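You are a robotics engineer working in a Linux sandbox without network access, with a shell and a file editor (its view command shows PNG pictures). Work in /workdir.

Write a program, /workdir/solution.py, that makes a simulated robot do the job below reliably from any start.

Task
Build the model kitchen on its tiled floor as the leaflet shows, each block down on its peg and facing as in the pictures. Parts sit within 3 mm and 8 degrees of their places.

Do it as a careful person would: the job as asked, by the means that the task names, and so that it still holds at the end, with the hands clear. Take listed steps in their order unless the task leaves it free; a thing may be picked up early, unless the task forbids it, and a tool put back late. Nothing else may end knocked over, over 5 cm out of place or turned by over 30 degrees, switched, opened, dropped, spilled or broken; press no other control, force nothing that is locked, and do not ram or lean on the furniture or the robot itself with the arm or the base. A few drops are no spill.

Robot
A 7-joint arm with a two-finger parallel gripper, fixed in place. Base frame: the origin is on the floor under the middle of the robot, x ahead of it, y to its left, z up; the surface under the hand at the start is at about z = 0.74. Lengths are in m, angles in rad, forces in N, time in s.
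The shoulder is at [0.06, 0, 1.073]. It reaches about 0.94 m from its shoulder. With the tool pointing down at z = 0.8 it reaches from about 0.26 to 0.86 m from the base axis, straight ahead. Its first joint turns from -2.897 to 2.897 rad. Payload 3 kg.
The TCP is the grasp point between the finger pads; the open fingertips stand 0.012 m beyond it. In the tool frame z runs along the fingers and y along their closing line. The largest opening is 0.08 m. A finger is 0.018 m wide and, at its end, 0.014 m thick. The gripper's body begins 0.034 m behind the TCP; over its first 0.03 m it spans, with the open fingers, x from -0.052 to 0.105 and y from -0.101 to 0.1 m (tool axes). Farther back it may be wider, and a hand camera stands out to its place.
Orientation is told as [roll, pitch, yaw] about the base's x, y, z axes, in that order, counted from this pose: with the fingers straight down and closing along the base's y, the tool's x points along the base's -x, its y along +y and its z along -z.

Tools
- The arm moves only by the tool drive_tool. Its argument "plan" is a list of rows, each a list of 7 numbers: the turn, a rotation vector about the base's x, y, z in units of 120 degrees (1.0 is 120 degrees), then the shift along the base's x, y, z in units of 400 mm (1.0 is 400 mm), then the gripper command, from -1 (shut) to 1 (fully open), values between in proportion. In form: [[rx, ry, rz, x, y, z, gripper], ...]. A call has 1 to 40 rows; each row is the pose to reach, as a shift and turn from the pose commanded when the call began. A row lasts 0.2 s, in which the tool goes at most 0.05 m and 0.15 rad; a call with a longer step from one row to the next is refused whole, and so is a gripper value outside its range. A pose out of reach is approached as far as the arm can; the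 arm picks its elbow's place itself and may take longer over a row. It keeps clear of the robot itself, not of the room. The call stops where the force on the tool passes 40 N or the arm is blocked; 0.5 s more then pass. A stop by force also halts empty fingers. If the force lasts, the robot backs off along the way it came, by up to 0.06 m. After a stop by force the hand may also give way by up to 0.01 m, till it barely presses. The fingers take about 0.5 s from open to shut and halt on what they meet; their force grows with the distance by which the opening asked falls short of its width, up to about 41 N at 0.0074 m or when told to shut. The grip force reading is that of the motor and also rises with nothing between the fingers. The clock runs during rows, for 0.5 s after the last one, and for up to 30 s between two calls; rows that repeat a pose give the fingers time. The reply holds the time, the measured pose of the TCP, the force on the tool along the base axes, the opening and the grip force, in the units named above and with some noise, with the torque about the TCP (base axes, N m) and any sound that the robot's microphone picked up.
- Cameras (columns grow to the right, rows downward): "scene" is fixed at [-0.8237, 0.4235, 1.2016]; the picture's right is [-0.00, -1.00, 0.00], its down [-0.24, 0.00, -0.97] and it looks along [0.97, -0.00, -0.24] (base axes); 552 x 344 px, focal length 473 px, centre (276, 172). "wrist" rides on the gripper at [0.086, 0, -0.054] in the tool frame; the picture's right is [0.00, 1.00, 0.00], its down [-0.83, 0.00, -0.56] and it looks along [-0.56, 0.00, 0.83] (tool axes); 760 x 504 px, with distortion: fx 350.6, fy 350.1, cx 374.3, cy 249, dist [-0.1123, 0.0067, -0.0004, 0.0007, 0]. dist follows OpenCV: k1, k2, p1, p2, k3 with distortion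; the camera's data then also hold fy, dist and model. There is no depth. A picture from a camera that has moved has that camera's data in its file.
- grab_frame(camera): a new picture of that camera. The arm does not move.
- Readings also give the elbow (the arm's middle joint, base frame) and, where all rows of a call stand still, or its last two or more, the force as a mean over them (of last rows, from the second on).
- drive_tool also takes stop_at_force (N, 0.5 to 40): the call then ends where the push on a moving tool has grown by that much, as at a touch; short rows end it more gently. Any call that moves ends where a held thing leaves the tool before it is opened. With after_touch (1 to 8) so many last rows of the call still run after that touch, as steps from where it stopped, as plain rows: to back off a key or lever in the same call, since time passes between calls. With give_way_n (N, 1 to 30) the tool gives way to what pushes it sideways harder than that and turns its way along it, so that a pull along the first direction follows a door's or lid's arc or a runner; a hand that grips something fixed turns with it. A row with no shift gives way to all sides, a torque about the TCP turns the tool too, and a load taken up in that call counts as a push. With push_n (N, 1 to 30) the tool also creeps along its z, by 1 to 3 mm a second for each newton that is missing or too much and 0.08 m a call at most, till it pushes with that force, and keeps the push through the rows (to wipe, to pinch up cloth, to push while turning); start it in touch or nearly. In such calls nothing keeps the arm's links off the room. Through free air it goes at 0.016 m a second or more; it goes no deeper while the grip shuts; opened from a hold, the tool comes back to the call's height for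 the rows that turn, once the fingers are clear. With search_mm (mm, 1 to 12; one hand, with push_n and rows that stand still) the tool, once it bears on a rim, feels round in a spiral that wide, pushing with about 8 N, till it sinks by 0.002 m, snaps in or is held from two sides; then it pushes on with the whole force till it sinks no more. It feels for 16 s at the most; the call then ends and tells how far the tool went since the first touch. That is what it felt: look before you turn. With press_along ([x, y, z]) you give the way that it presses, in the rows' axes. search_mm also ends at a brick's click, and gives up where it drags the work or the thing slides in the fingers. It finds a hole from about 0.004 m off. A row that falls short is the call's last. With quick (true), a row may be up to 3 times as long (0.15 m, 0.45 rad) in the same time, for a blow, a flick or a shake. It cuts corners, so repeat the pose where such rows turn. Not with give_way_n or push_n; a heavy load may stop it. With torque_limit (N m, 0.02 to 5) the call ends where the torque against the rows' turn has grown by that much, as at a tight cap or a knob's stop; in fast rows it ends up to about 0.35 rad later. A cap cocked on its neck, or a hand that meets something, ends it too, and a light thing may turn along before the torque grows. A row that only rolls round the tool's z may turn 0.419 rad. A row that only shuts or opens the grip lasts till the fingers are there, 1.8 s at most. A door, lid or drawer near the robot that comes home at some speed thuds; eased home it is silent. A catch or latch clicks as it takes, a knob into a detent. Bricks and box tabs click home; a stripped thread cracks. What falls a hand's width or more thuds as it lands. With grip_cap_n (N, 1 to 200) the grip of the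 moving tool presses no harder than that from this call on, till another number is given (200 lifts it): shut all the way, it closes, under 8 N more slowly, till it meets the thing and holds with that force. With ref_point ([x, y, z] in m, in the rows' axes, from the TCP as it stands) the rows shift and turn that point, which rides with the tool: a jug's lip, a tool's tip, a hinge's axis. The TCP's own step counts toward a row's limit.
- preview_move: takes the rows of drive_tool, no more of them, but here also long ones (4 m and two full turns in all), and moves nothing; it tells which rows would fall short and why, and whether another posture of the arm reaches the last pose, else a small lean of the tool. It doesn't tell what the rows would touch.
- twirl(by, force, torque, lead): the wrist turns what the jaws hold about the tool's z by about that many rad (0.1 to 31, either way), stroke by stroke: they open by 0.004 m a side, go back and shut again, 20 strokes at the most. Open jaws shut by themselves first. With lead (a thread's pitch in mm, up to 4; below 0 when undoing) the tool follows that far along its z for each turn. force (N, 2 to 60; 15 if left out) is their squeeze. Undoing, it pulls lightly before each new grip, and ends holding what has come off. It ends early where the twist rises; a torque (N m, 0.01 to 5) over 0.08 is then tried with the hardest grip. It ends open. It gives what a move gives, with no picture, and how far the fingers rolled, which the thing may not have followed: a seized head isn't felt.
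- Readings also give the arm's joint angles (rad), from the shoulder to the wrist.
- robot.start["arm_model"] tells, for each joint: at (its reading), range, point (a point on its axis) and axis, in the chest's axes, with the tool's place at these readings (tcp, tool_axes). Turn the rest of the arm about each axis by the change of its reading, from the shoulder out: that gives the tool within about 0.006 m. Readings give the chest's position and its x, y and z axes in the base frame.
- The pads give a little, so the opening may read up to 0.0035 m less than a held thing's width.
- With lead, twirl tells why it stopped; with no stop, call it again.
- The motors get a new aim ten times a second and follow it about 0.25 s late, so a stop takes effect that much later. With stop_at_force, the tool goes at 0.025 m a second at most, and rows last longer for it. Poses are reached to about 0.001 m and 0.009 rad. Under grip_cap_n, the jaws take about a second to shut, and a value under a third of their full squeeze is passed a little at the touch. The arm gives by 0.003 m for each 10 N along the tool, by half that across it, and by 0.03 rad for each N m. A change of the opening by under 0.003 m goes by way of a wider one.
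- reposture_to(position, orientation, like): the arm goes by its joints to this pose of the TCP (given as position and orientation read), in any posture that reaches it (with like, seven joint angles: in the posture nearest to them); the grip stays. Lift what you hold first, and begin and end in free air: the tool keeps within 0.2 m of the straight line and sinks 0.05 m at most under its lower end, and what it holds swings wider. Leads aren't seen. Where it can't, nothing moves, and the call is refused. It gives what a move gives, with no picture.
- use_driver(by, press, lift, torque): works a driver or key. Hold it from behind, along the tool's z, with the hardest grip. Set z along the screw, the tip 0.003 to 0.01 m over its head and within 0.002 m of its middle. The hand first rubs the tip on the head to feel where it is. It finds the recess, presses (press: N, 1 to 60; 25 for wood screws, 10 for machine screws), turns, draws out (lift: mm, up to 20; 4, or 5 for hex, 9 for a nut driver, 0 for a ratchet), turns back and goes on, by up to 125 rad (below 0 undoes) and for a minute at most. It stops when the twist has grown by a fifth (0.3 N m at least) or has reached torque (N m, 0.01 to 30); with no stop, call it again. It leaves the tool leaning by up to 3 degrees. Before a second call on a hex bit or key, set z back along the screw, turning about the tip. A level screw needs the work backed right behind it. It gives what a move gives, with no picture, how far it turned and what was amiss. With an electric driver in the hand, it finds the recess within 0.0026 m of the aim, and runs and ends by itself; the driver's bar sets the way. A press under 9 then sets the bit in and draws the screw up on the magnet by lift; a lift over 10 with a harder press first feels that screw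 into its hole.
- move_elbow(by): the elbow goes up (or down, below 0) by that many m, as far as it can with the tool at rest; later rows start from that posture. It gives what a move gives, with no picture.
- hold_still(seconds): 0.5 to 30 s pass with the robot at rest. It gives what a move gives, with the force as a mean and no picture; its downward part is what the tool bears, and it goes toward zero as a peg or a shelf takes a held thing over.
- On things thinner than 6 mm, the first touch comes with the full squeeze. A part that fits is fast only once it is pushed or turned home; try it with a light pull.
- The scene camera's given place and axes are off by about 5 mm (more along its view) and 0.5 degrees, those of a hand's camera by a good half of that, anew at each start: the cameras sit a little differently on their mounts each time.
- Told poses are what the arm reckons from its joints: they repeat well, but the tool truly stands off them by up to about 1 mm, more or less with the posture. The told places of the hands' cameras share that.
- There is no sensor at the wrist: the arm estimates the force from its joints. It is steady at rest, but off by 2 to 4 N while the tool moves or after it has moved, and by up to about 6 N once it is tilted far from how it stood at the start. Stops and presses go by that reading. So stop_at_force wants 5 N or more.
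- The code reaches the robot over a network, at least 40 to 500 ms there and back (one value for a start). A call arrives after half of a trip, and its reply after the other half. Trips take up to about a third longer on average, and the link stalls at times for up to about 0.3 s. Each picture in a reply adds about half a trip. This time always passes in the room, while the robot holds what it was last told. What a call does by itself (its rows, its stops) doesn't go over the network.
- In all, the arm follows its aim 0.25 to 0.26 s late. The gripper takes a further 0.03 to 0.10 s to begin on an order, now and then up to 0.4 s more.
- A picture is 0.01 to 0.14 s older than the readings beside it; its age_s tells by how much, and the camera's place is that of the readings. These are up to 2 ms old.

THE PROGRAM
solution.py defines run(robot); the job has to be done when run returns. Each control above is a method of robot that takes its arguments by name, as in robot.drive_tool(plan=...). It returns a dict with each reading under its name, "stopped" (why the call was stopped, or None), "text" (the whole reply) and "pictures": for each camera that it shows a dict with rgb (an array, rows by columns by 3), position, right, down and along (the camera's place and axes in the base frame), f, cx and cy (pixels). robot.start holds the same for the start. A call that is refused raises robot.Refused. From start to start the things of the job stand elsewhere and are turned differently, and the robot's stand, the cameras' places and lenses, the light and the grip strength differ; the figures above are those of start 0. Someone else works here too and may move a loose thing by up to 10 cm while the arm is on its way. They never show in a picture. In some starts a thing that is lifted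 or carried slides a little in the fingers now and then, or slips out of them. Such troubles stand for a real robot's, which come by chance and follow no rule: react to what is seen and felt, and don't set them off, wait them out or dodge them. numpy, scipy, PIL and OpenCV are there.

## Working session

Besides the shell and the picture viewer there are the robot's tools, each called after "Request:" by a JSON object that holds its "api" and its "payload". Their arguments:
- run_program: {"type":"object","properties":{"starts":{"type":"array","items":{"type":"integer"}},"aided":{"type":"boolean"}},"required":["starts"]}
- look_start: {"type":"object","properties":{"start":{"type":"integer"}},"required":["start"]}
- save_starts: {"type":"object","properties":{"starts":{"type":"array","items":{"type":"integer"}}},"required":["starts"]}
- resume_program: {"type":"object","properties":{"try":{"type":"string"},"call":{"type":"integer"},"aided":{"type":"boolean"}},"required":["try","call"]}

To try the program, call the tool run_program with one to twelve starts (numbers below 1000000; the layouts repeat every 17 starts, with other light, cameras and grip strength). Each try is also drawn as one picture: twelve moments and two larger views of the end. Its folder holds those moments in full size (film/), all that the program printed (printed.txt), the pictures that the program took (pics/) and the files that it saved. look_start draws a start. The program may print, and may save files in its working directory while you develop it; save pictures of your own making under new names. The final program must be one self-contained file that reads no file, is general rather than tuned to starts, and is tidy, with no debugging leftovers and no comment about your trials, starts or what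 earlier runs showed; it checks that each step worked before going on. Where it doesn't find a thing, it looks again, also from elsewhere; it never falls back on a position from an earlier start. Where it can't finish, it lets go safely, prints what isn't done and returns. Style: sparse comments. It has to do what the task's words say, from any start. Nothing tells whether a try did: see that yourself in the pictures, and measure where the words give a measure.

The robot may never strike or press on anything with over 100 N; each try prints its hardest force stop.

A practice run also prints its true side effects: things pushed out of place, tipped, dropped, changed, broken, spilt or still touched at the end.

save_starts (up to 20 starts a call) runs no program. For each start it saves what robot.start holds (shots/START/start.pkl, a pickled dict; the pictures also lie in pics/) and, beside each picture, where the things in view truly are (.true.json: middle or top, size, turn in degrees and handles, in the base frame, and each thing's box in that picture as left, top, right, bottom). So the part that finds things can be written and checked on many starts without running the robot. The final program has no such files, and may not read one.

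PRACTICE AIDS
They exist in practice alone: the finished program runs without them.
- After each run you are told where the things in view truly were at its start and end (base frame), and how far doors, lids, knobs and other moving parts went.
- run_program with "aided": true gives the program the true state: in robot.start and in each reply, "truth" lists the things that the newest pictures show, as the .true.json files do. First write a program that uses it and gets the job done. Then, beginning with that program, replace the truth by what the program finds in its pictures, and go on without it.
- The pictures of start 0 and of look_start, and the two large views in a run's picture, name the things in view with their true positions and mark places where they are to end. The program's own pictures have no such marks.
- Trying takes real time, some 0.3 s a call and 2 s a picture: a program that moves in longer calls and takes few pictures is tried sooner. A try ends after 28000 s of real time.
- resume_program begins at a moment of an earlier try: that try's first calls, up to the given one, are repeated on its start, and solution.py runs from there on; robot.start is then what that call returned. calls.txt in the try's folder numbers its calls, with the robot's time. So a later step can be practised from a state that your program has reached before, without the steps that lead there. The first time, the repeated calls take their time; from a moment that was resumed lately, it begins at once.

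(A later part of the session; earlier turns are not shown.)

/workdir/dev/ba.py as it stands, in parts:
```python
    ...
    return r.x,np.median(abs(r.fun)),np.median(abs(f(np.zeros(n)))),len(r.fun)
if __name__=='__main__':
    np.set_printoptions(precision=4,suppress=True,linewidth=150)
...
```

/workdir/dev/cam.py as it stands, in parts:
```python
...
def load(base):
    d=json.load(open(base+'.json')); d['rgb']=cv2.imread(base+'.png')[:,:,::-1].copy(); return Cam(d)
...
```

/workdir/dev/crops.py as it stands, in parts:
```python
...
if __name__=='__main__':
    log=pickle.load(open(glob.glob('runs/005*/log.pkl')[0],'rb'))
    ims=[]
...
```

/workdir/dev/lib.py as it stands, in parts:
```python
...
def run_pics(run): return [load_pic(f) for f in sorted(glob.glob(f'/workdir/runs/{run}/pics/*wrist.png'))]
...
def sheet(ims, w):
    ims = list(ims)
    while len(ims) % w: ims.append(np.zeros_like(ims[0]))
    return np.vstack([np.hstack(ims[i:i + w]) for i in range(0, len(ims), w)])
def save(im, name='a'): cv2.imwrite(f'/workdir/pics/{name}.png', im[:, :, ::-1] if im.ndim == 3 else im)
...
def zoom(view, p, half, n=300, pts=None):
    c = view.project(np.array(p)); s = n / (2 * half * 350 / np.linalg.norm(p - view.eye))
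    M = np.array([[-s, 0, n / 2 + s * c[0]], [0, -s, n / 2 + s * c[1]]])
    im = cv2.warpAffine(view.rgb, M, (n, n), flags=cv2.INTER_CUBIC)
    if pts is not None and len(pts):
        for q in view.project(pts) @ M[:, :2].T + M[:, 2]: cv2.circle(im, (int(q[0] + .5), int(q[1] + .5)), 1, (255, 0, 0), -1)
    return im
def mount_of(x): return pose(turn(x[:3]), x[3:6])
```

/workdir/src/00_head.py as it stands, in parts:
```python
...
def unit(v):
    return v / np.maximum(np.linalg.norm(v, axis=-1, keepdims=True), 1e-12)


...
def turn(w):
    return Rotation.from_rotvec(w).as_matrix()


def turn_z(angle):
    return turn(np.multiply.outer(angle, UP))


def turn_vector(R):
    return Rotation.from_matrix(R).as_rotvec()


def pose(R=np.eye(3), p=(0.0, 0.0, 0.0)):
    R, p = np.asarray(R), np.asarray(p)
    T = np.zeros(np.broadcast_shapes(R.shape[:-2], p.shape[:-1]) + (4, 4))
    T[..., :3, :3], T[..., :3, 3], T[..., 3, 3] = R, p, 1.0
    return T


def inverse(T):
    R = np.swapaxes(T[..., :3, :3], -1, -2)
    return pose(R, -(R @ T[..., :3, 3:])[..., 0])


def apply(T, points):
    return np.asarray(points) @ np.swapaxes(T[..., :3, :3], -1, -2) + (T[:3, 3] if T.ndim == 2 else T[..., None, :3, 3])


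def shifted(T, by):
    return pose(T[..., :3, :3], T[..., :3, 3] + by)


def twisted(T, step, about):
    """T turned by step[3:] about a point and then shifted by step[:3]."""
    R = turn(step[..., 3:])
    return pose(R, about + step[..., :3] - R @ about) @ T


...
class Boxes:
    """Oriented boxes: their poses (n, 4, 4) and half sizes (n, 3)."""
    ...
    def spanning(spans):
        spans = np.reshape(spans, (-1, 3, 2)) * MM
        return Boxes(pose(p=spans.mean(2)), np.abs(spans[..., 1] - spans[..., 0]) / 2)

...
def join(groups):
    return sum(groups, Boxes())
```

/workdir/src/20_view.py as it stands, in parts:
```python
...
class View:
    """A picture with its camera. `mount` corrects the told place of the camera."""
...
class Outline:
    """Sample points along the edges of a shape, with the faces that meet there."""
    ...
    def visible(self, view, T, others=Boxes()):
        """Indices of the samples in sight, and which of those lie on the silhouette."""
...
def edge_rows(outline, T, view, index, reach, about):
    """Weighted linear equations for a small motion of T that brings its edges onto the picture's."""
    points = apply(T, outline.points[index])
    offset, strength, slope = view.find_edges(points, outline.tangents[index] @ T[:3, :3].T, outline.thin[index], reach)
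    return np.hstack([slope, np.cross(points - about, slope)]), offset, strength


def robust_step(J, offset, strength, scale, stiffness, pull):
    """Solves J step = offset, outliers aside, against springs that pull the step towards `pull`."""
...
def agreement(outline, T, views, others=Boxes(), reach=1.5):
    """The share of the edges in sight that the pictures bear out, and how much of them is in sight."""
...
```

View /workdir/pics/a.png

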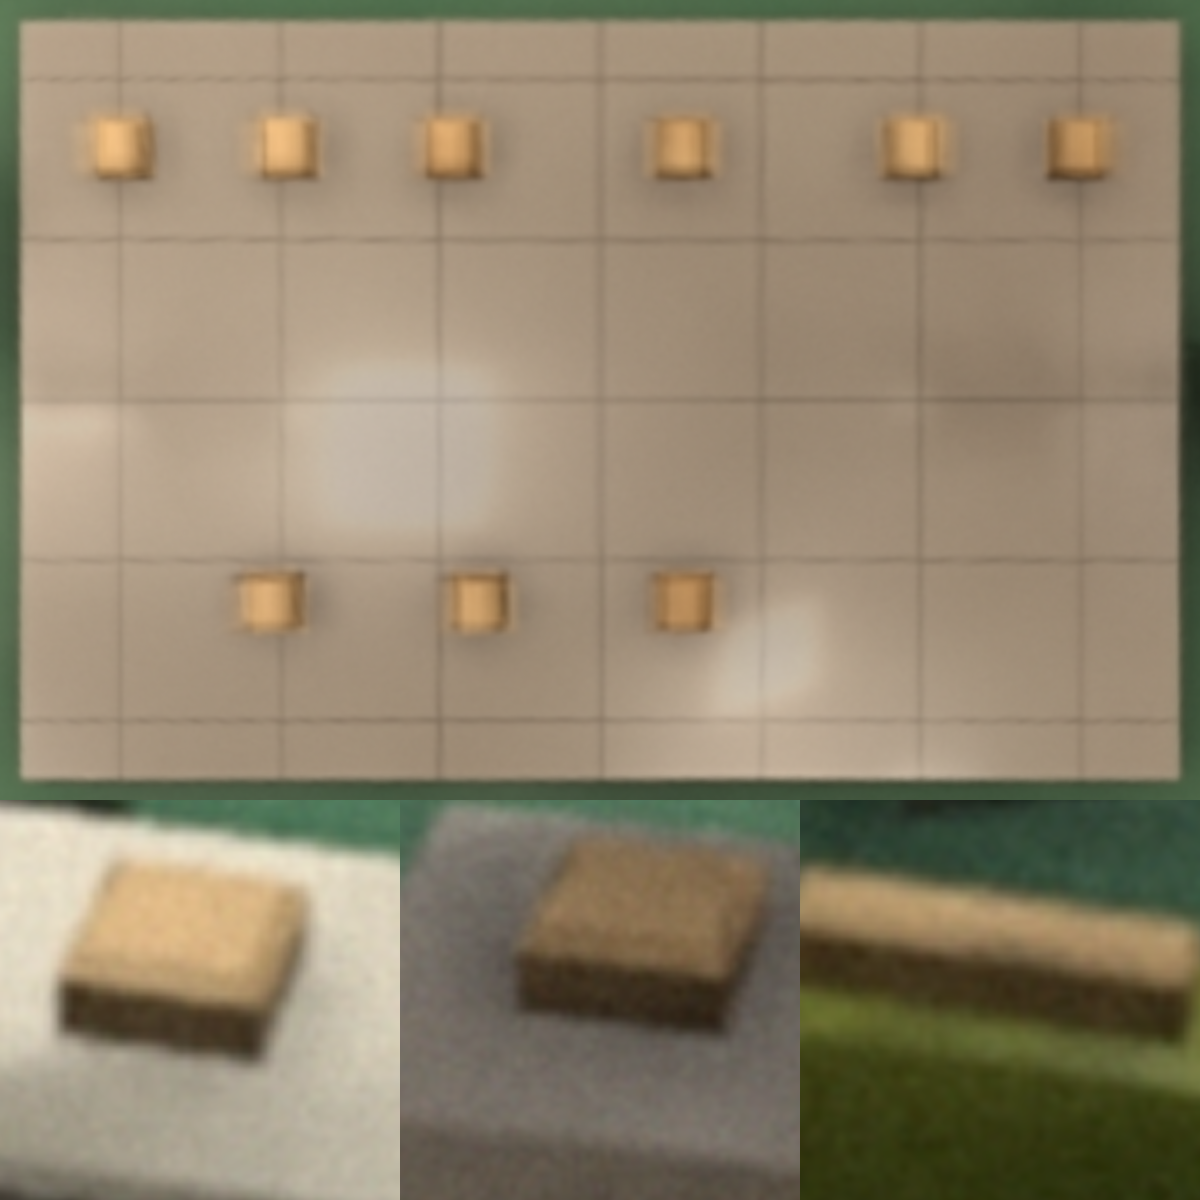

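```bash
cd /workdir && cat > dev/geom.py <<'EOF'
import sys; sys.path.insert(0,'dev')
from lib import *
from scipy.optimize import least_squares
def B(w,d,z0,z1,x=0,y=0): return (x-w/2,x+w/2,y-d/2,y+d/2,z0,z1)
def measure(make,par,obs,spacing=.002,lines=lambda p:(),play=LOOSE,pw=.5,first=(8,5,3,2)):
    names=list(par); x=np.array([par[n] for n in names],float); x0=x.copy()
    O=lambda x,c=None: Outline(Boxes.spanning(make(dict(zip(names,x)))),spacing,lines(dict(zip(names,x))),c)
    o=O(x); counts=o.counts; Ts=[fit(o,T,[v],reaches=first,play=play) for v,T in obs]
    for reach in (4,3,2,2,2):
        o=O(x,counts); D=[(O(x+.01*e,counts).points-o.points)/.01 for e in np.eye(len(x))]
        Js=[];rs=[];ss=[]
        for k,(v,_) in enumerate(obs):
            T=Ts[k]; idx,_s=o.visible(v,T)
            if not len(idx): continue
            J,r,s=edge_rows(o,T,v,idx,reach,T[:3,3])
            A=np.zeros((len(r),len(x)+6*len(obs))); A[:,len(x)+6*k:len(x)+6*k+6]=J
            for i,d in enumerate(D): A[:,i]=(J[:,:3]*(d[idx]@T[:3,:3].T)).sum(1)
            Js.append(A);rs.append(r);ss.append(s)
        st=np.r_[np.full(len(x),pw**2),np.tile((1/play)**2,len(obs))]
        step=robust_step(np.vstack(Js),np.concatenate(rs),np.concatenate(ss),.3*reach,st,np.r_[x0-x,np.zeros(6*len(obs))])
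        x=x+step[:len(x)]; Ts=[twisted(T,step[len(x)+6*k:][:6],T[:3,3]) for k,T in enumerate(Ts)]
    o=O(x,counts)
    print(' '.join(f'{n}={v:.1f}' for n,v in zip(names,x)),'agree',np.round([agreement(o,T,[v])[0] for (v,_),T in zip(obs,Ts)],2))
    return o,Ts
if __name__=='__main__':
    log=pickle.load(open(glob.glob('runs/005*/log.pkl')[0],'rb'))
    m=mount_of(np.load('dev/x004.npy'))
    def obs(ids,z0,yaw=None,p=None):
        return [(View(log[i][4],m),pose(turn_z(log[i][2] if yaw is None else yaw),(*(log[i][1][:2] if p is None else p),z0))) for i in ids]
    pl=np.array([.003,.003,.003,.01,.01,.03])
    peg=lambda p,h:B(p['pw'],p['pd'],h,h+p['ph'],p['px'],p['py'])
    P=dict(pw=14,pd=14,ph=4.5,px=0,py=0)
    ims=[]
    def show(o,Ts,ob,half,n=1):
        for (v,_),T in list(zip(ob,Ts))[:n]: ims.append(zoom(v,apply(T,o.points.mean(0)),half,300,apply(T,o.points[o.visible(v,T)[0]])))
    for name,ids,w,d,h,q in (('wide',range(4),72,40,52,P),('hob',range(4,8),72,40,10,dict(P,pw=30,pd=6,py=13)),('splash',range(8,12),72,14,34,dict(P,pw=30,pd=6)),('low',range(15,18),40,40,33,P),('oven',range(18,21),40,40,70,P),('coffee',range(21,24),40,40,70,P),('island',range(31,35),50,46,51,P),('hood',range(12,15),58,22,36,dict(P,pw=20,pd=16,ph=14,py=3))):
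        print(name,end=': '); ob=obs(ids,.75)
        o,Ts=measure(lambda p:[B(w,p['d'],0,p['h']),peg(p,p['h'])],dict(d=d,h=h,**q),ob,play=pl); show(o,Ts,ob,.05)
    c=np.array([.366,.338,0]);F=turn_z(np.radians(-45))
    V=[View(p,m) for p in run_pics('004_start12')]
    ob=[(l[0],pose(F,c+F@[0,.159,.75])) for l in obs((41,42,43),.75)]+[(V[i],pose(F,c+F@[0,.159,.75])) for i in (12,14)]
    print('top',end=': ');o,Ts=measure(lambda p:[B(p['w'],p['d'],0,p['h']),B(14,14,p['h'],p['h']+4.5,p['sx'],p['sy']),B(p['tw'],p['tw'],p['h'],p['h']+p['th'],p['tx'],p['ty'])],dict(w=156,d=52,h=8,sx=-51,sy=5,tw=7,th=4,tx=47,ty=-15),ob,play=pl); show(o,Ts,ob,.09,3)
    print([np.round(T[2,3],4) for T in Ts])
    ob=obs((35,36,37),.75,np.radians(0),(c+F@[.185,-.0475,0])[:2])
    print('scale',end=': ');o,Ts=measure(lambda p:[B(p['w'],p['w'],0,p['h'])],dict(w=24,h=9),ob,play=pl*[1,1,.3,1,1,9]); show(o,Ts,ob,.03,3)
    ob=obs((38,39,40),.74,np.radians(-45),(c+F@[.081,-.1285,0])[:2]); 
    for v,T in ob: ims.append(zoom(v,T[:3,3]+[0,0,.02],.03))
    save(sheet(ims,6))
    xs=[-120,-78.5,-37,20.5,78,120,-82.5,-31,20.5]
    lines=lambda p:[((x,-94,0),(x,94,0),UP,True) for x in range(-120,121,40)]+[((-144,y,0),(144,y,0),UP,True) for y in range(-80,81,40)]
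    m0=mount_of(np.array([ 0.0024,  0.0036,  0.    , -0.0012,  0.0006,  0.0051]))
    for ob in ([(View(p,m0),pose(F,(.437,.3375,.765))) for p in run_pics('006_start0')[1:4]],[(V[i],pose(F,(.366,.338,.765))) for i in (12,13,14,15)]+[(View(log[i][4],m),pose(F,(.366,.338,.765))) for i in (0,36,38,40)]):
        measure(lambda p:[B(p['w'],p['d'],-p['h'],0)]+[B(p['pw'],p['pw'],0,p['ph'],p[f'x{i}'],p['y0'] if i<6 else p['y1']) for i in range(9)],dict(w=290,d=190,h=15,pw=14,ph=4.5,y0=63,y1=-50.5,**{f'x{i}':x for i,x in enumerate(xs)}),ob,.004,lines,pl)
EOF
time python3 dev/geom.py
```

```text
wide: d=40.1 h=52.3 pw=14.1 pd=14.0 ph=4.8 px=0.3 py=-0.0 agree [0.79 0.79 0.75 0.73]
hob: d=39.8 h=9.2 pw=30.0 pd=5.2 ph=6.2 px=-0.0 py=12.1 agree [0.94 0.6  0.63 0.81]
splash: d=13.7 h=34.3 pw=30.0 pd=6.5 ph=5.3 px=-0.0 py=0.4 agree [0.92 0.36 0.48 0.74]
low: d=39.9 h=32.9 pw=13.9 pd=14.1 ph=4.9 px=-0.1 py=-0.1 agree [0.87 0.84 0.85]
oven: d=40.6 h=70.2 pw=13.5 pd=13.4 ph=4.4 px=0.1 py=0.0 agree [0.32 0.4  0.76]
coffee: d=40.3 h=70.7 pw=15.5 pd=14.6 ph=5.1 px=0.2 py=0.1 agree [0.83 0.51 0.75]
island: d=45.8 h=50.8 pw=13.7 pd=14.0 ph=5.1 px=0.3 py=0.3 agree [0.78 0.83 0.82 0.74]
hood: d=21.8 h=35.8 pw=19.8 pd=15.6 ph=13.6 px=0.4 py=2.3 agree [0.75 0.28 0.41]
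top: w=158.7 d=53.3 h=1.3 sx=-50.0 sy=4.1 tw=6.7 th=3.4 tx=47.3 ty=-15.5 agree [0.9  0.4  0.77 0.96 0.97]
[np.float64(0.7634), np.float64(0.7549), np.float64(0.7647), np.float64(0.76), np.float64(0.761)]
scale: w=23.9 h=8.7 agree [0.74 0.77 0.55]
w=289.7 d=189.6 h=15.0 pw=13.5 ph=5.0 y0=61.7 y1=-49.9 x0=-118.9 x1=-77.6 x2=-36.7 x3=20.4 x4=77.4 x5=118.3 x6=-81.2 x7=-30.2 x8=20.6 agree [0.66 0.74 0.74]
w=289.9 d=190.0 h=11.2 pw=13.9 ph=4.6 y0=62.1 y1=-50.0 x0=-118.7 x1=-77.4 x2=-36.7 x3=20.6 x4=77.8 x5=118.4 x6=-81.2 x7=-30.2 x8=20.9 agree [0.55 0.6  0.54 0.57 0.49 0.49 0.63 0.57]
real	0m6.691s
user	0m6.173s
sys	0m0.307s
```

View /workdir/pics/a.png

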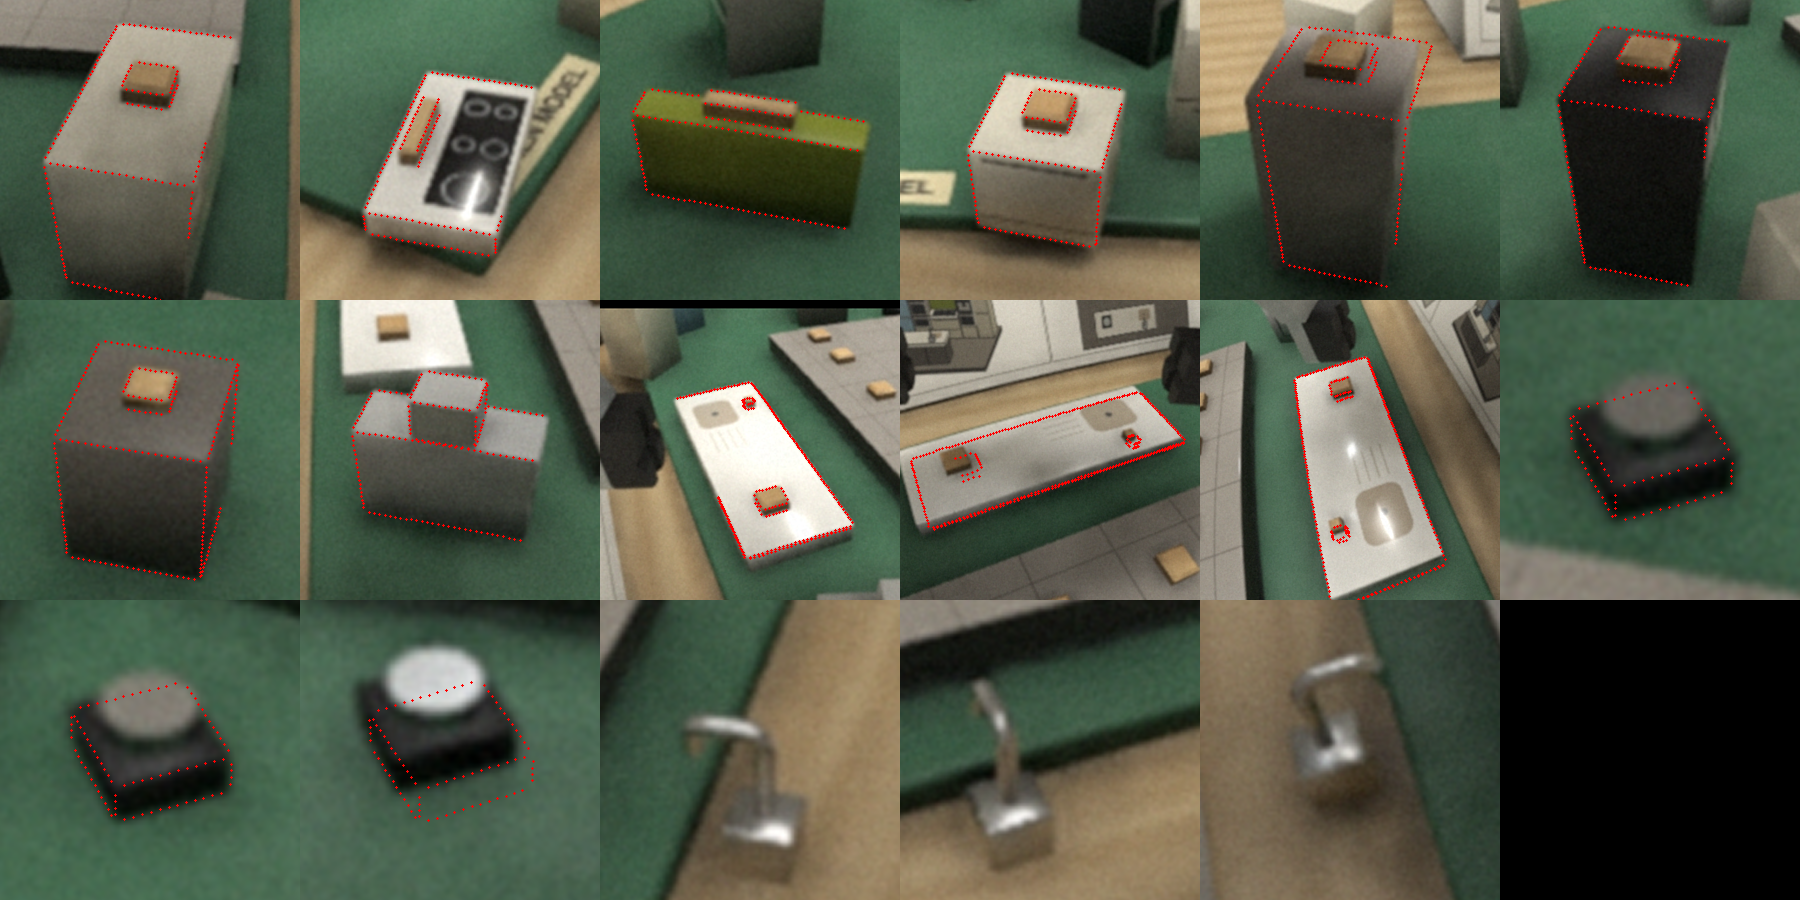

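```bash
cd /workdir
cat > src/40_arm.py <<'EOF'


# ---------------------------------------------------------------- the arm

TOOL_DOWN = np.diag([-1.0, 1.0, -1.0])
CAMERA = pose(Rotation.from_matrix([[0, -0.826, -0.5637], [1, 0, 0], [0, -0.5637, 0.826]]).as_matrix(), (0.086, 0, -0.054))
WIDEST = 0.08


def between(A, B, step, angle):
    """Poses from A (left out) straight to B."""
    shift, w = B[:3, 3] - A[:3, 3], turn_vector(B[:3, :3] @ A[:3, :3].T)
    n = max(1, math.ceil(max(np.linalg.norm(shift) / step, np.linalg.norm(w) / angle)))
    f = np.arange(1, n + 1)[:, None] / n
    return pose(turn(f * w) @ A[:3, :3], A[:3, 3] + f * shift)


class Arm:
    def __init__(self, robot):
        self.robot = robot
        self.grip = WIDEST
        self.mount = np.eye(4)
        self.read(robot.start)

    def read(self, reply):
        self.T = pose(Rotation.from_euler("xyz", reply["orientation"]).as_matrix() @ TOOL_DOWN, reply["position"])
        self.joints = np.array(reply["joint angles"])
        self.width = reply["width"]
        self.force = np.array(reply["contact_force"])
        self.stopped = reply["stopped"]
        self.reply = reply

    def rows(self, poses, start):
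        turns = turn_vector(poses[:, :3, :3] @ start[:3, :3].T) / math.radians(120)
        grip = np.full(len(poses), np.clip(self.grip / 0.04 - 1, -1, 1))
        return np.column_stack([turns, (poses[:, :3, 3] - start[:3, 3]) / 0.4, grip]).tolist()

    def follow(self, path, step=0.04, **options):
        """Goes straight from pose to pose; False if the arm was stopped on the way."""
        path = [self.T] + list(path)
        todo = np.concatenate([between(A, B, step, min(0.13, 4 * step)) for A, B in zip(path, path[1:])])
        while len(todo):
            turned = np.linalg.norm(turn_vector(todo[:40, :3, :3] @ self.T[:3, :3].T), axis=1) > 2.8
            n = int(np.argmax(turned)) if turned.any() else len(turned)
            self.read(self.robot.drive_tool(plan=self.rows(todo[:n], self.T), **options))
            if self.stopped or np.linalg.norm(self.T[:3, 3] - todo[n - 1, :3, 3]) > 0.008:
                return False
            todo = todo[n:]
        return True

    def set_grip(self, opening, **options):
        self.grip = opening
        self.read(self.robot.drive_tool(plan=self.rows(self.T[None], self.T), **options))

    def look(self):
        return View(self.robot.grab_frame(camera="wrist")["pictures"]["wrist"], self.mount)
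EOF
cat > dev/e5.py <<'EOF'


import pickle
def run(robot):
    A = Arm(robot); TR = robot.start['truth']; log = []
    f = TR[0]; PL = pose(turn_z(math.radians(f['yaw'])), (*f['centre'][:2], .765))
    def down(yaw=0., tilt=0., roll=0.): return turn_z(yaw) @ turn([0, tilt, 0]) @ turn([roll, 0, 0]) @ TOOL_DOWN
    def rel(p, *a): return PL @ pose(down(*a), p)
    def snap(tag):
        r = robot.grab_frame(camera='wrist'); log.append((tag, r['pictures']['wrist'], A.T.copy(), A.width, r['truth'])); return r
    def note(tag): log.append((tag, A.reply['text'], A.stopped))
    def aim(eye, target, yaw):
        a = unit(np.array(target) - eye); r = np.array([-math.sin(yaw), math.cos(yaw), 0]); r = unit(r - a * (a @ r))
        return pose(np.array([r, np.cross(a, r), a]).T, eye) @ inverse(CAMERA)
    def high(T, z=.96): return pose(T[:3, :3], (*T[:2, 3], max(z, T[2, 3])))
    def goto(T, z=.96): A.follow([high(A.T, z), high(T, z), T])
    def thing(name, k=0):
        t = [t for t in TR if t['name'].startswith(name)][k]
        return pose(turn_z(math.radians(t['yaw'])), (*t['centre'][:2], t['foot_top_z'][0]))
    H = math.pi / 2
    def calib():
        for p, y in (((.06, 0, .19), 2 * H), ((0, -.06, .19), H), ((-.06, 0, .19), 0)):
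            goto(rel(p, y)); snap('cal')
        goto(rel((0, -.02, .24), H, .55)); snap('cal')
    who = (round(f['centre'][0], 3), round(f['centre'][1], 3))
    calib()
    if who == (.437, .338):
        for tilt, roll in ((0, 0), (-.6, 0), (-.8, 0), (-1., 0), (-1.15, 0), (-1.3, 0), (.3, 0), (.5, 0), (.7, 0), (.85, 0), (0, .5), (0, -.5), (0, .8), (0, -.8)):
            A.grip = 0.0
            T = rel((-.1 * math.sin(roll) * 0, .02 if tilt < 0 else 0.01, .075 + .03 * abs(roll)), H, tilt, roll)
            goto(T, .90); A.follow([shifted(T, (0, 0, -.1))], .01, stop_at_force=6); note(f'touch {tilt} {roll}')
            log.append(('T', tilt, roll, inverse(PL) @ A.T)); A.follow([T])
        goto(rel((0, 0, .15), H))
        for w in (.08, .05, .04, .024, .014, 0): A.set_grip(w); snap('fingers')
        A.set_grip(.08)
        up = np.array([0, .494, .869]); n = np.array([0, -.869, .494]); o = np.array([0, .255, -.018])
        for u, v in ((-.025, .03), (.06, .125), (.11, .18), (-.04, .18)):
            t = o + up * v + [u, 0, 0]
            for k in range(6):
                e = t + n * .095 + up * (.035 if v > .1 else .05) + [.002 * k, 0, .0007 * k]
                A.follow([PL @ aim(e + n * .03 * (k == 0), e + turn([-.32, 0, 0]) @ -n * 1 if False else e + turn([.42, 0, 0]) @ -n, H)] + [PL @ aim(e, e + turn([.42, 0, 0]) @ -n, H)], stop_at_force=8) if k == 0 and False else None
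                T = PL @ aim(t + n * .118 + up * .03 + [.002 * k, 0, .0007 * k], t + up * .03 + [.002 * k, 0, 0], H)
                A.follow([T]); snap(f'leaf {u} {v}')
    elif who == (.366, .338):
        P = thing('wide'); G = pose(down(0), (0, 0, .038))
        goto(shifted(P @ G, (0, 0, .05))); snap('pre'); A.follow([P @ G]); A.set_grip(0); note('grip')
        A.follow([shifted(A.T, (0, 0, .05))]); snap('held')
        goto(rel((.0205, .062, .038 + .04), 0)); snap('hover')
        for dx, dy in [(0, 0)] + [(d, 0) for d in (1, -1, 2, -2, 3, -3)] + [(0, d) for d in (1, -1, 2, -2, 3, -3)]:
            T = rel((.0205 + dx * MM, .062 + dy * MM, .038 + .010), 0)
            A.follow([T]); A.follow([T]); a = inverse(PL) @ A.T
            A.follow([shifted(T, (0, 0, -.014))], .002, stop_at_force=8); b = inverse(PL) @ A.T
            log.append(('ins', dx, dy, a[:3, 3], b[:3, 3], A.force, A.stopped)); A.follow([shifted(A.T, (0, 0, .012))])
        A.follow([rel((.0205, .062, .038 + .04), 0)]); snap('hover')
        A.follow([rel((.0205, .062, .038 + .01), 0)]); A.follow([rel((.0205, .062, .038 - .003), 0)], .002, stop_at_force=8); note('seat'); snap('seated')
        for d in ((.004, 0, 0), (-.008, 0, 0), (.004, 0, 0), (0, .004, 0), (0, -.008, 0), (0, .004, 0)):
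            for k in range(4):
                A.follow([shifted(A.T, PL[:3, :3] @ np.array(d) / 4)]); log.append(('side', (inverse(PL) @ A.T)[:3, 3], A.force @ PL[:3, :3]))
            snap('pushed')
        A.set_grip(.055); A.follow([shifted(A.T, (0, 0, .06))]); snap('released')
        P = thing('island', 1); A.set_grip(.026); G = pose(down(-H), (0, 0, .051 + .012))
        goto(shifted(P @ G, (0, 0, .03))); snap('pre'); A.follow([shifted(P @ G, (0, 0, -.004))], .003, stop_at_force=6); note('peg touch')
        A.follow([shifted(A.T, (0, 0, .001))]); note('up'); A.set_grip(0); note('grip')
        A.follow([shifted(A.T, (0, 0, .05))]); note('lift'); snap('held')
        goto(rel((-.0305, -.05, .063 + .04), H)); note('carried'); snap('hover')
        A.follow([rel((-.0305, -.05, .063 + .01), H)]); A.follow([rel((-.0305, -.05, .06), H)], .002, stop_at_force=8); note('seat')
        A.set_grip(.026); A.follow([shifted(A.T, (0, 0, .06))]); snap('released'); A.set_grip(.08)
        for name, p in (('tap', (.081, -.1285, -.025)), ('scale', (.185, -.0475, -.015)), ('top', (-.04, .159, -.015)), ('top', (.04, .159, -.015))):
            for yaw in (-.3, .7, 1.5, 2.3, 3.1) if name != 'top' else (1.2, 1.9):
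                goto(rel(np.array(p) + turn_z(yaw) @ [-.02, 0, .075], yaw), .0 if log[-1][0] == name else .93); snap(name)
    else:
        for t in TR[1:]:
            if t['tilt'] == 90 and np.hypot(*t['centre'][:2]) < .8:
                c = np.array(t['centre']); az = math.atan2(c[1], c[0] - .06)
                for k, v in enumerate((-1.6, -.8, 0, .8, 1.6, 2.4, 3.2)):
                    T = pose(down(az + v), c + turn_z(az + v) @ [-.045, 0, 0]); T[2, 3] = .845
                    if np.hypot(T[0, 3] - .06, T[1, 3]) > .77: continue
                    while abs(v - cur) > 2 if k == 0 and 'cur' in dir() else False:
                        cur -= 1.5; A.follow([high(pose(down(az + cur), A.T[:3, 3]))])
                    goto(T, .96 if k == 0 else 0); cur = v; snap(t['name'])
    pickle.dump(log, open('log.pkl', 'wb'))
EOF
cat > dev/build.sh <<'EOF'
#!/bin/bash
cd /workdir; cat src/*.py $1 > solution.py; python3 -m py_compile solution.py
EOF
chmod +x dev/build.sh; dev/build.sh dev/e5.py
```

```text
(no output)
```

Request:
{"api": "run_program", "payload": {"starts": [0,12,3,8], "aided": true}}

```text
start 0: the program ran to its end; ended at 187 s after 112 calls; force stops 0; side effects: none; picture: runs/007_start0/film.png
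truly, at the start (base frame, m): model floor middle [0.437, 0.338, 0.76], turned -45.0 degrees; wide drawer block middle [0.128, 0.647, 0.779], turned 165.0 degrees; hob worktop block middle [0.169, 0.429, 0.757], turned -75.0 degrees; splashback block middle [0.413, 0.72, 0.76], turned -111.0 degrees; cooker hood block middle [0.257, 0.742, 0.775], turned -52.0 degrees; low drawer block middle [0.346, 0.228, 0.765], turned -149.0 degrees; double oven block middle [0.334, 0.784, 0.778], turned 89.0 degrees; top cupboard block middle [0.194, 0.725, 0.772], turned -27.0 degrees; tall larder block middle [0.639, 0.094, 0.823], turned -76.0 degrees; low drawer block middle [0.24, 0.489, 0.769], turned -178.0 degrees; coffee machine block middle [0.319, 0.506, 0.788], turned 33.0 degrees; top cupboard block middle [0.442, 0.561, 0.772], turned -171.0 degrees; tall larder block middle [0.713, 0.059, 0.823], turned 73.0 degrees; tall fridge block middle [0.626, -0.019, 0.823], turned -149.0 degrees; island unit block middle [0.762, -0.005, 0.774], turned -45.0 degrees; island unit block middle [0.866, 0.232, 0.773], turned 122.0 degrees
truly, at the end (base frame, m): model floor middle [0.437, 0.338, 0.76], turned -45.0 degrees; wide drawer block middle [0.128, 0.647, 0.779], turned 165.0 degrees; hob worktop block middle [0.169, 0.429, 0.757], turned -75.0 degrees; splashback block middle [0.413, 0.72, 0.76], turned -111.0 degrees; cooker hood block middle [0.257, 0.742, 0.775], turned -52.0 degrees; low drawer block middle [0.346, 0.228, 0.765], turned -149.0 degrees; double oven block middle [0.334, 0.784, 0.778], turned 89.0 degrees; top cupboard block middle [0.194, 0.725, 0.772], turned -27.0 degrees; tall larder block middle [0.639, 0.094, 0.823], turned -76.0 degrees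; low drawer block middle [0.24, 0.489, 0.769], turned -178.0 degrees; coffee machine block middle [0.319, 0.506, 0.788], turned 33.0 degrees; top cupboard block middle [0.442, 0.561, 0.772], turned -171.0 degrees; tall larder block middle [0.713, 0.059, 0.823], turned 73.0 degrees; tall fridge block middle [0.626, -0.019, 0.823], turned -149.0 degrees; island unit block middle [0.762, -0.005, 0.774], turned -45.0 degrees; island unit block middle [0.866, 0.232, 0.773], turned 122.0 degrees

start 12: the program crashed; ended at 203 s after 134 calls; force stops 0; side effects: model island1 on the floor; picture: runs/007_start12/film.png
truly, at the start (base frame, m): model floor middle [0.366, 0.338, 0.76], turned -45.0 degrees; wide drawer block middle [0.158, 0.448, 0.779], turned -50.0 degrees; hob worktop block middle [0.006, 0.567, 0.758], turned -30.0 degrees; splashback block middle [0.148, 0.638, 0.77], turned -101.0 degrees; cooker hood block middle [0.366, 0.549, 0.775], turned 24.0 degrees; low drawer block middle [0.132, 0.73, 0.769], turned 97.0 degrees; double oven block middle [0.243, 0.638, 0.788], turned -161.0 degrees; top cupboard block middle [0.354, 0.709, 0.762], turned -178.0 degrees; tall larder block middle [0.619, 0.355, 0.823], turned 87.0 degrees; low drawer block middle [0.075, 0.475, 0.769], turned -56.0 degrees; coffee machine block middle [0.174, 0.526, 0.788], turned 5.0 degrees; top cupboard block middle [0.247, 0.78, 0.762], turned 41.0 degrees; tall larder block middle [0.659, 0.195, 0.823], turned 39.0 degrees; tall fridge block middle [0.646, 0.275, 0.823], turned 65.0 degrees; island unit block middle [0.745, 0.296, 0.768], turned 21.0 degrees; island unit block middle [0.53, 0.209, 0.778], turned 122.0 degrees
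truly, at the end (base frame, m): model floor middle [0.366, 0.338, 0.76], turned -45.0 degrees; wide drawer block middle [0.424, 0.367, 0.794], turned -45.0 degrees; hob worktop block middle [0.006, 0.567, 0.758], turned -30.0 degrees; splashback block middle [0.148, 0.638, 0.77], turned -101.0 degrees; cooker hood block middle [0.366, 0.549, 0.775], turned 24.0 degrees; low drawer block middle [0.132, 0.73, 0.769], turned 97.0 degrees; double oven block middle [0.243, 0.638, 0.788], turned -161.0 degrees; top cupboard block middle [0.354, 0.709, 0.762], turned -178.0 degrees; tall larder block middle [0.619, 0.355, 0.823], turned 87.0 degrees; low drawer block middle [0.075, 0.475, 0.769], turned -56.0 degrees; coffee machine block middle [0.174, 0.526, 0.788], turned 5.0 degrees; top cupboard block middle [0.247, 0.78, 0.762], turned 41.0 degrees; tall larder block middle [0.659, 0.195, 0.823], turned 39.0 degrees; tall fridge block middle [0.646, 0.275, 0.823], turned 65.0 degrees; island unit block middle [0.745, 0.296, 0.768], turned 21.0 degrees; island unit block middle [0.634, 0.004, 0.778], turned -94.0 degrees
Traceback (most recent call last):
  File "solution.py", line 441, in run
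    goto(rel(np.array(p) + turn_z(yaw) @ [-.02, 0, .075], yaw), .0 if log[-1][0] == name else .93); snap(name)
    ~~~~^^^^^^^^^^^^^^^^^^^^^^^^^^^^^^^^^^^^^^^^^^^^^^^^^^^^^^^^^^^^^^^^^^^^^^^^^^^^^^^^^^^^^^^^^^
  File "solution.py", line 387, in goto
    def goto(T, z=.96): A.follow([high(A.T, z), high(T, z), T])
                        ~~~~~~~~^^^^^^^^^^^^^^^^^^^^^^^^^^^^^^^
  File "solution.py", line 360, in follow
    self.read(self.robot.drive_tool(plan=self.rows(todo[:n], self.T), **options))
              ~~~~~~~~~~~~~~~~~~~~~^^^^^^^^^^^^^^^^^^^^^^^^^^^^^^^^^^^^^^^^^^^^^
Refused: row 1 steps farther than a row can; nothing moved

start 3: the program ran to its end; ended at 71 s after 38 calls; force stops 0; side effects: none; picture: runs/007_start3/film.png
truly, at the start (base frame, m): model floor middle [0.402, 0.232, 0.76], turned -45.0 degrees; wide drawer block middle [0.12, 0.311, 0.773], turned -45.0 degrees; hob worktop block middle [0.086, 0.458, 0.758], turned -170.0 degrees; splashback block middle [0.163, 0.438, 0.77], turned 42.0 degrees; cooker hood block middle [0.173, 0.693, 0.751], turned 64.0 degrees; low drawer block middle [0.324, 0.641, 0.759], turned 155.0 degrees; double oven block middle [0.385, 0.584, 0.778], turned -180.0 degrees; top cupboard block middle [0.157, 0.503, 0.772], turned 104.0 degrees; tall larder block middle [0.711, 0.237, 0.813], turned -133.0 degrees; low drawer block middle [0.221, 0.357, 0.769], turned 67.0 degrees; coffee machine block middle [0.105, 0.646, 0.76], turned -27.0 degrees; top cupboard block middle [0.319, 0.448, 0.772], turned 137.0 degrees; tall larder block middle [0.84, 0.122, 0.813], turned 0.0 degrees; tall fridge block middle [0.73, 0.04, 0.823], turned -59.0 degrees; island unit block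 middle [0.629, -0.096, 0.778], turned 31.0 degrees; island unit block middle [0.627, 0.248, 0.778], turned -65.0 degrees
truly, at the end (base frame, m): model floor middle [0.402, 0.232, 0.76], turned -45.0 degrees; wide drawer block middle [0.12, 0.311, 0.773], turned -45.0 degrees; hob worktop block middle [0.086, 0.458, 0.758], turned -170.0 degrees; splashback block middle [0.163, 0.438, 0.77], turned 42.0 degrees; cooker hood block middle [0.173, 0.693, 0.751], turned 64.0 degrees; low drawer block middle [0.324, 0.641, 0.759], turned 155.0 degrees; double oven block middle [0.385, 0.584, 0.778], turned -180.0 degrees; top cupboard block middle [0.157, 0.503, 0.772], turned 104.0 degrees; tall larder block middle [0.711, 0.237, 0.813], turned -133.0 degrees; low drawer block middle [0.221, 0.357, 0.769], turned 67.0 degrees; coffee machine block middle [0.105, 0.646, 0.76], turned -27.0 degrees; top cupboard block middle [0.319, 0.448, 0.772], turned 137.0 degrees; tall larder block middle [0.84, 0.122, 0.813], turned 0.0 degrees; tall fridge block middle [0.73, 0.04, 0.823], turned -59.0 degrees; island unit block middle [0.629, -0.096, 0.778], turned 31.0 degrees; island unit block middle [0.627, 0.248, 0.778], turned -65.0 degrees

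start 8: the program ran to its end; ended at 60 s after 34 calls; force stops 0; side effects: none; picture: runs/007_start8/film.png
truly, at the start (base frame, m): model floor middle [0.402, 0.303, 0.76], turned -45.0 degrees; wide drawer block middle [0.088, 0.549, 0.779], turned 120.0 degrees; hob worktop block middle [0.223, 0.474, 0.758], turned -59.0 degrees; splashback block middle [0.07, 0.408, 0.747], turned 154.0 degrees; cooker hood block middle [0.101, 0.671, 0.771], turned 147.0 degrees; low drawer block middle [0.202, 0.297, 0.759], turned 45.0 degrees; double oven block middle [0.114, 0.744, 0.76], turned -25.0 degrees; top cupboard block middle [0.304, 0.755, 0.762], turned -73.0 degrees; tall larder block middle [0.583, 0.08, 0.823], turned -155.0 degrees; low drawer block middle [0.343, 0.545, 0.769], turned -106.0 degrees; coffee machine block middle [0.198, 0.775, 0.778], turned -108.0 degrees; top cupboard block middle [0.197, 0.388, 0.772], turned 144.0 degrees; tall larder block middle [0.675, 0.163, 0.823], turned -52.0 degrees; tall fridge block middle [0.663, -0.033, 0.823], turned 9.0 degrees; island unit block middle [0.775, 0.129, 0.778], turned -70.0 degrees; island unit block middle [0.697, 0.06, 0.778], turned 89.0 degrees
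truly, at the end (base frame, m): model floor middle [0.402, 0.303, 0.76], turned -45.0 degrees; wide drawer block middle [0.088, 0.549, 0.779], turned 120.0 degrees; hob worktop block middle [0.223, 0.474, 0.758], turned -59.0 degrees; splashback block middle [0.07, 0.408, 0.747], turned 154.0 degrees; cooker hood block middle [0.101, 0.671, 0.771], turned 147.0 degrees; low drawer block middle [0.202, 0.297, 0.759], turned 45.0 degrees; double oven block middle [0.114, 0.744, 0.76], turned -25.0 degrees; top cupboard block middle [0.304, 0.755, 0.762], turned -73.0 degrees; tall larder block middle [0.583, 0.08, 0.823], turned -155.0 degrees; low drawer block middle [0.343, 0.545, 0.769], turned -106.0 degrees; coffee machine block middle [0.198, 0.775, 0.778], turned -108.0 degrees; top cupboard block middle [0.197, 0.388, 0.772], turned 144.0 degrees; tall larder block middle [0.675, 0.163, 0.823], turned -52.0 degrees; tall fridge block middle [0.663, -0.033, 0.823], turned 9.0 degrees; island unit block middle [0.775, 0.129, 0.778], turned -70.0 degrees; island unit block middle [0.697, 0.06, 0.778], turned 89.0 degrees
```

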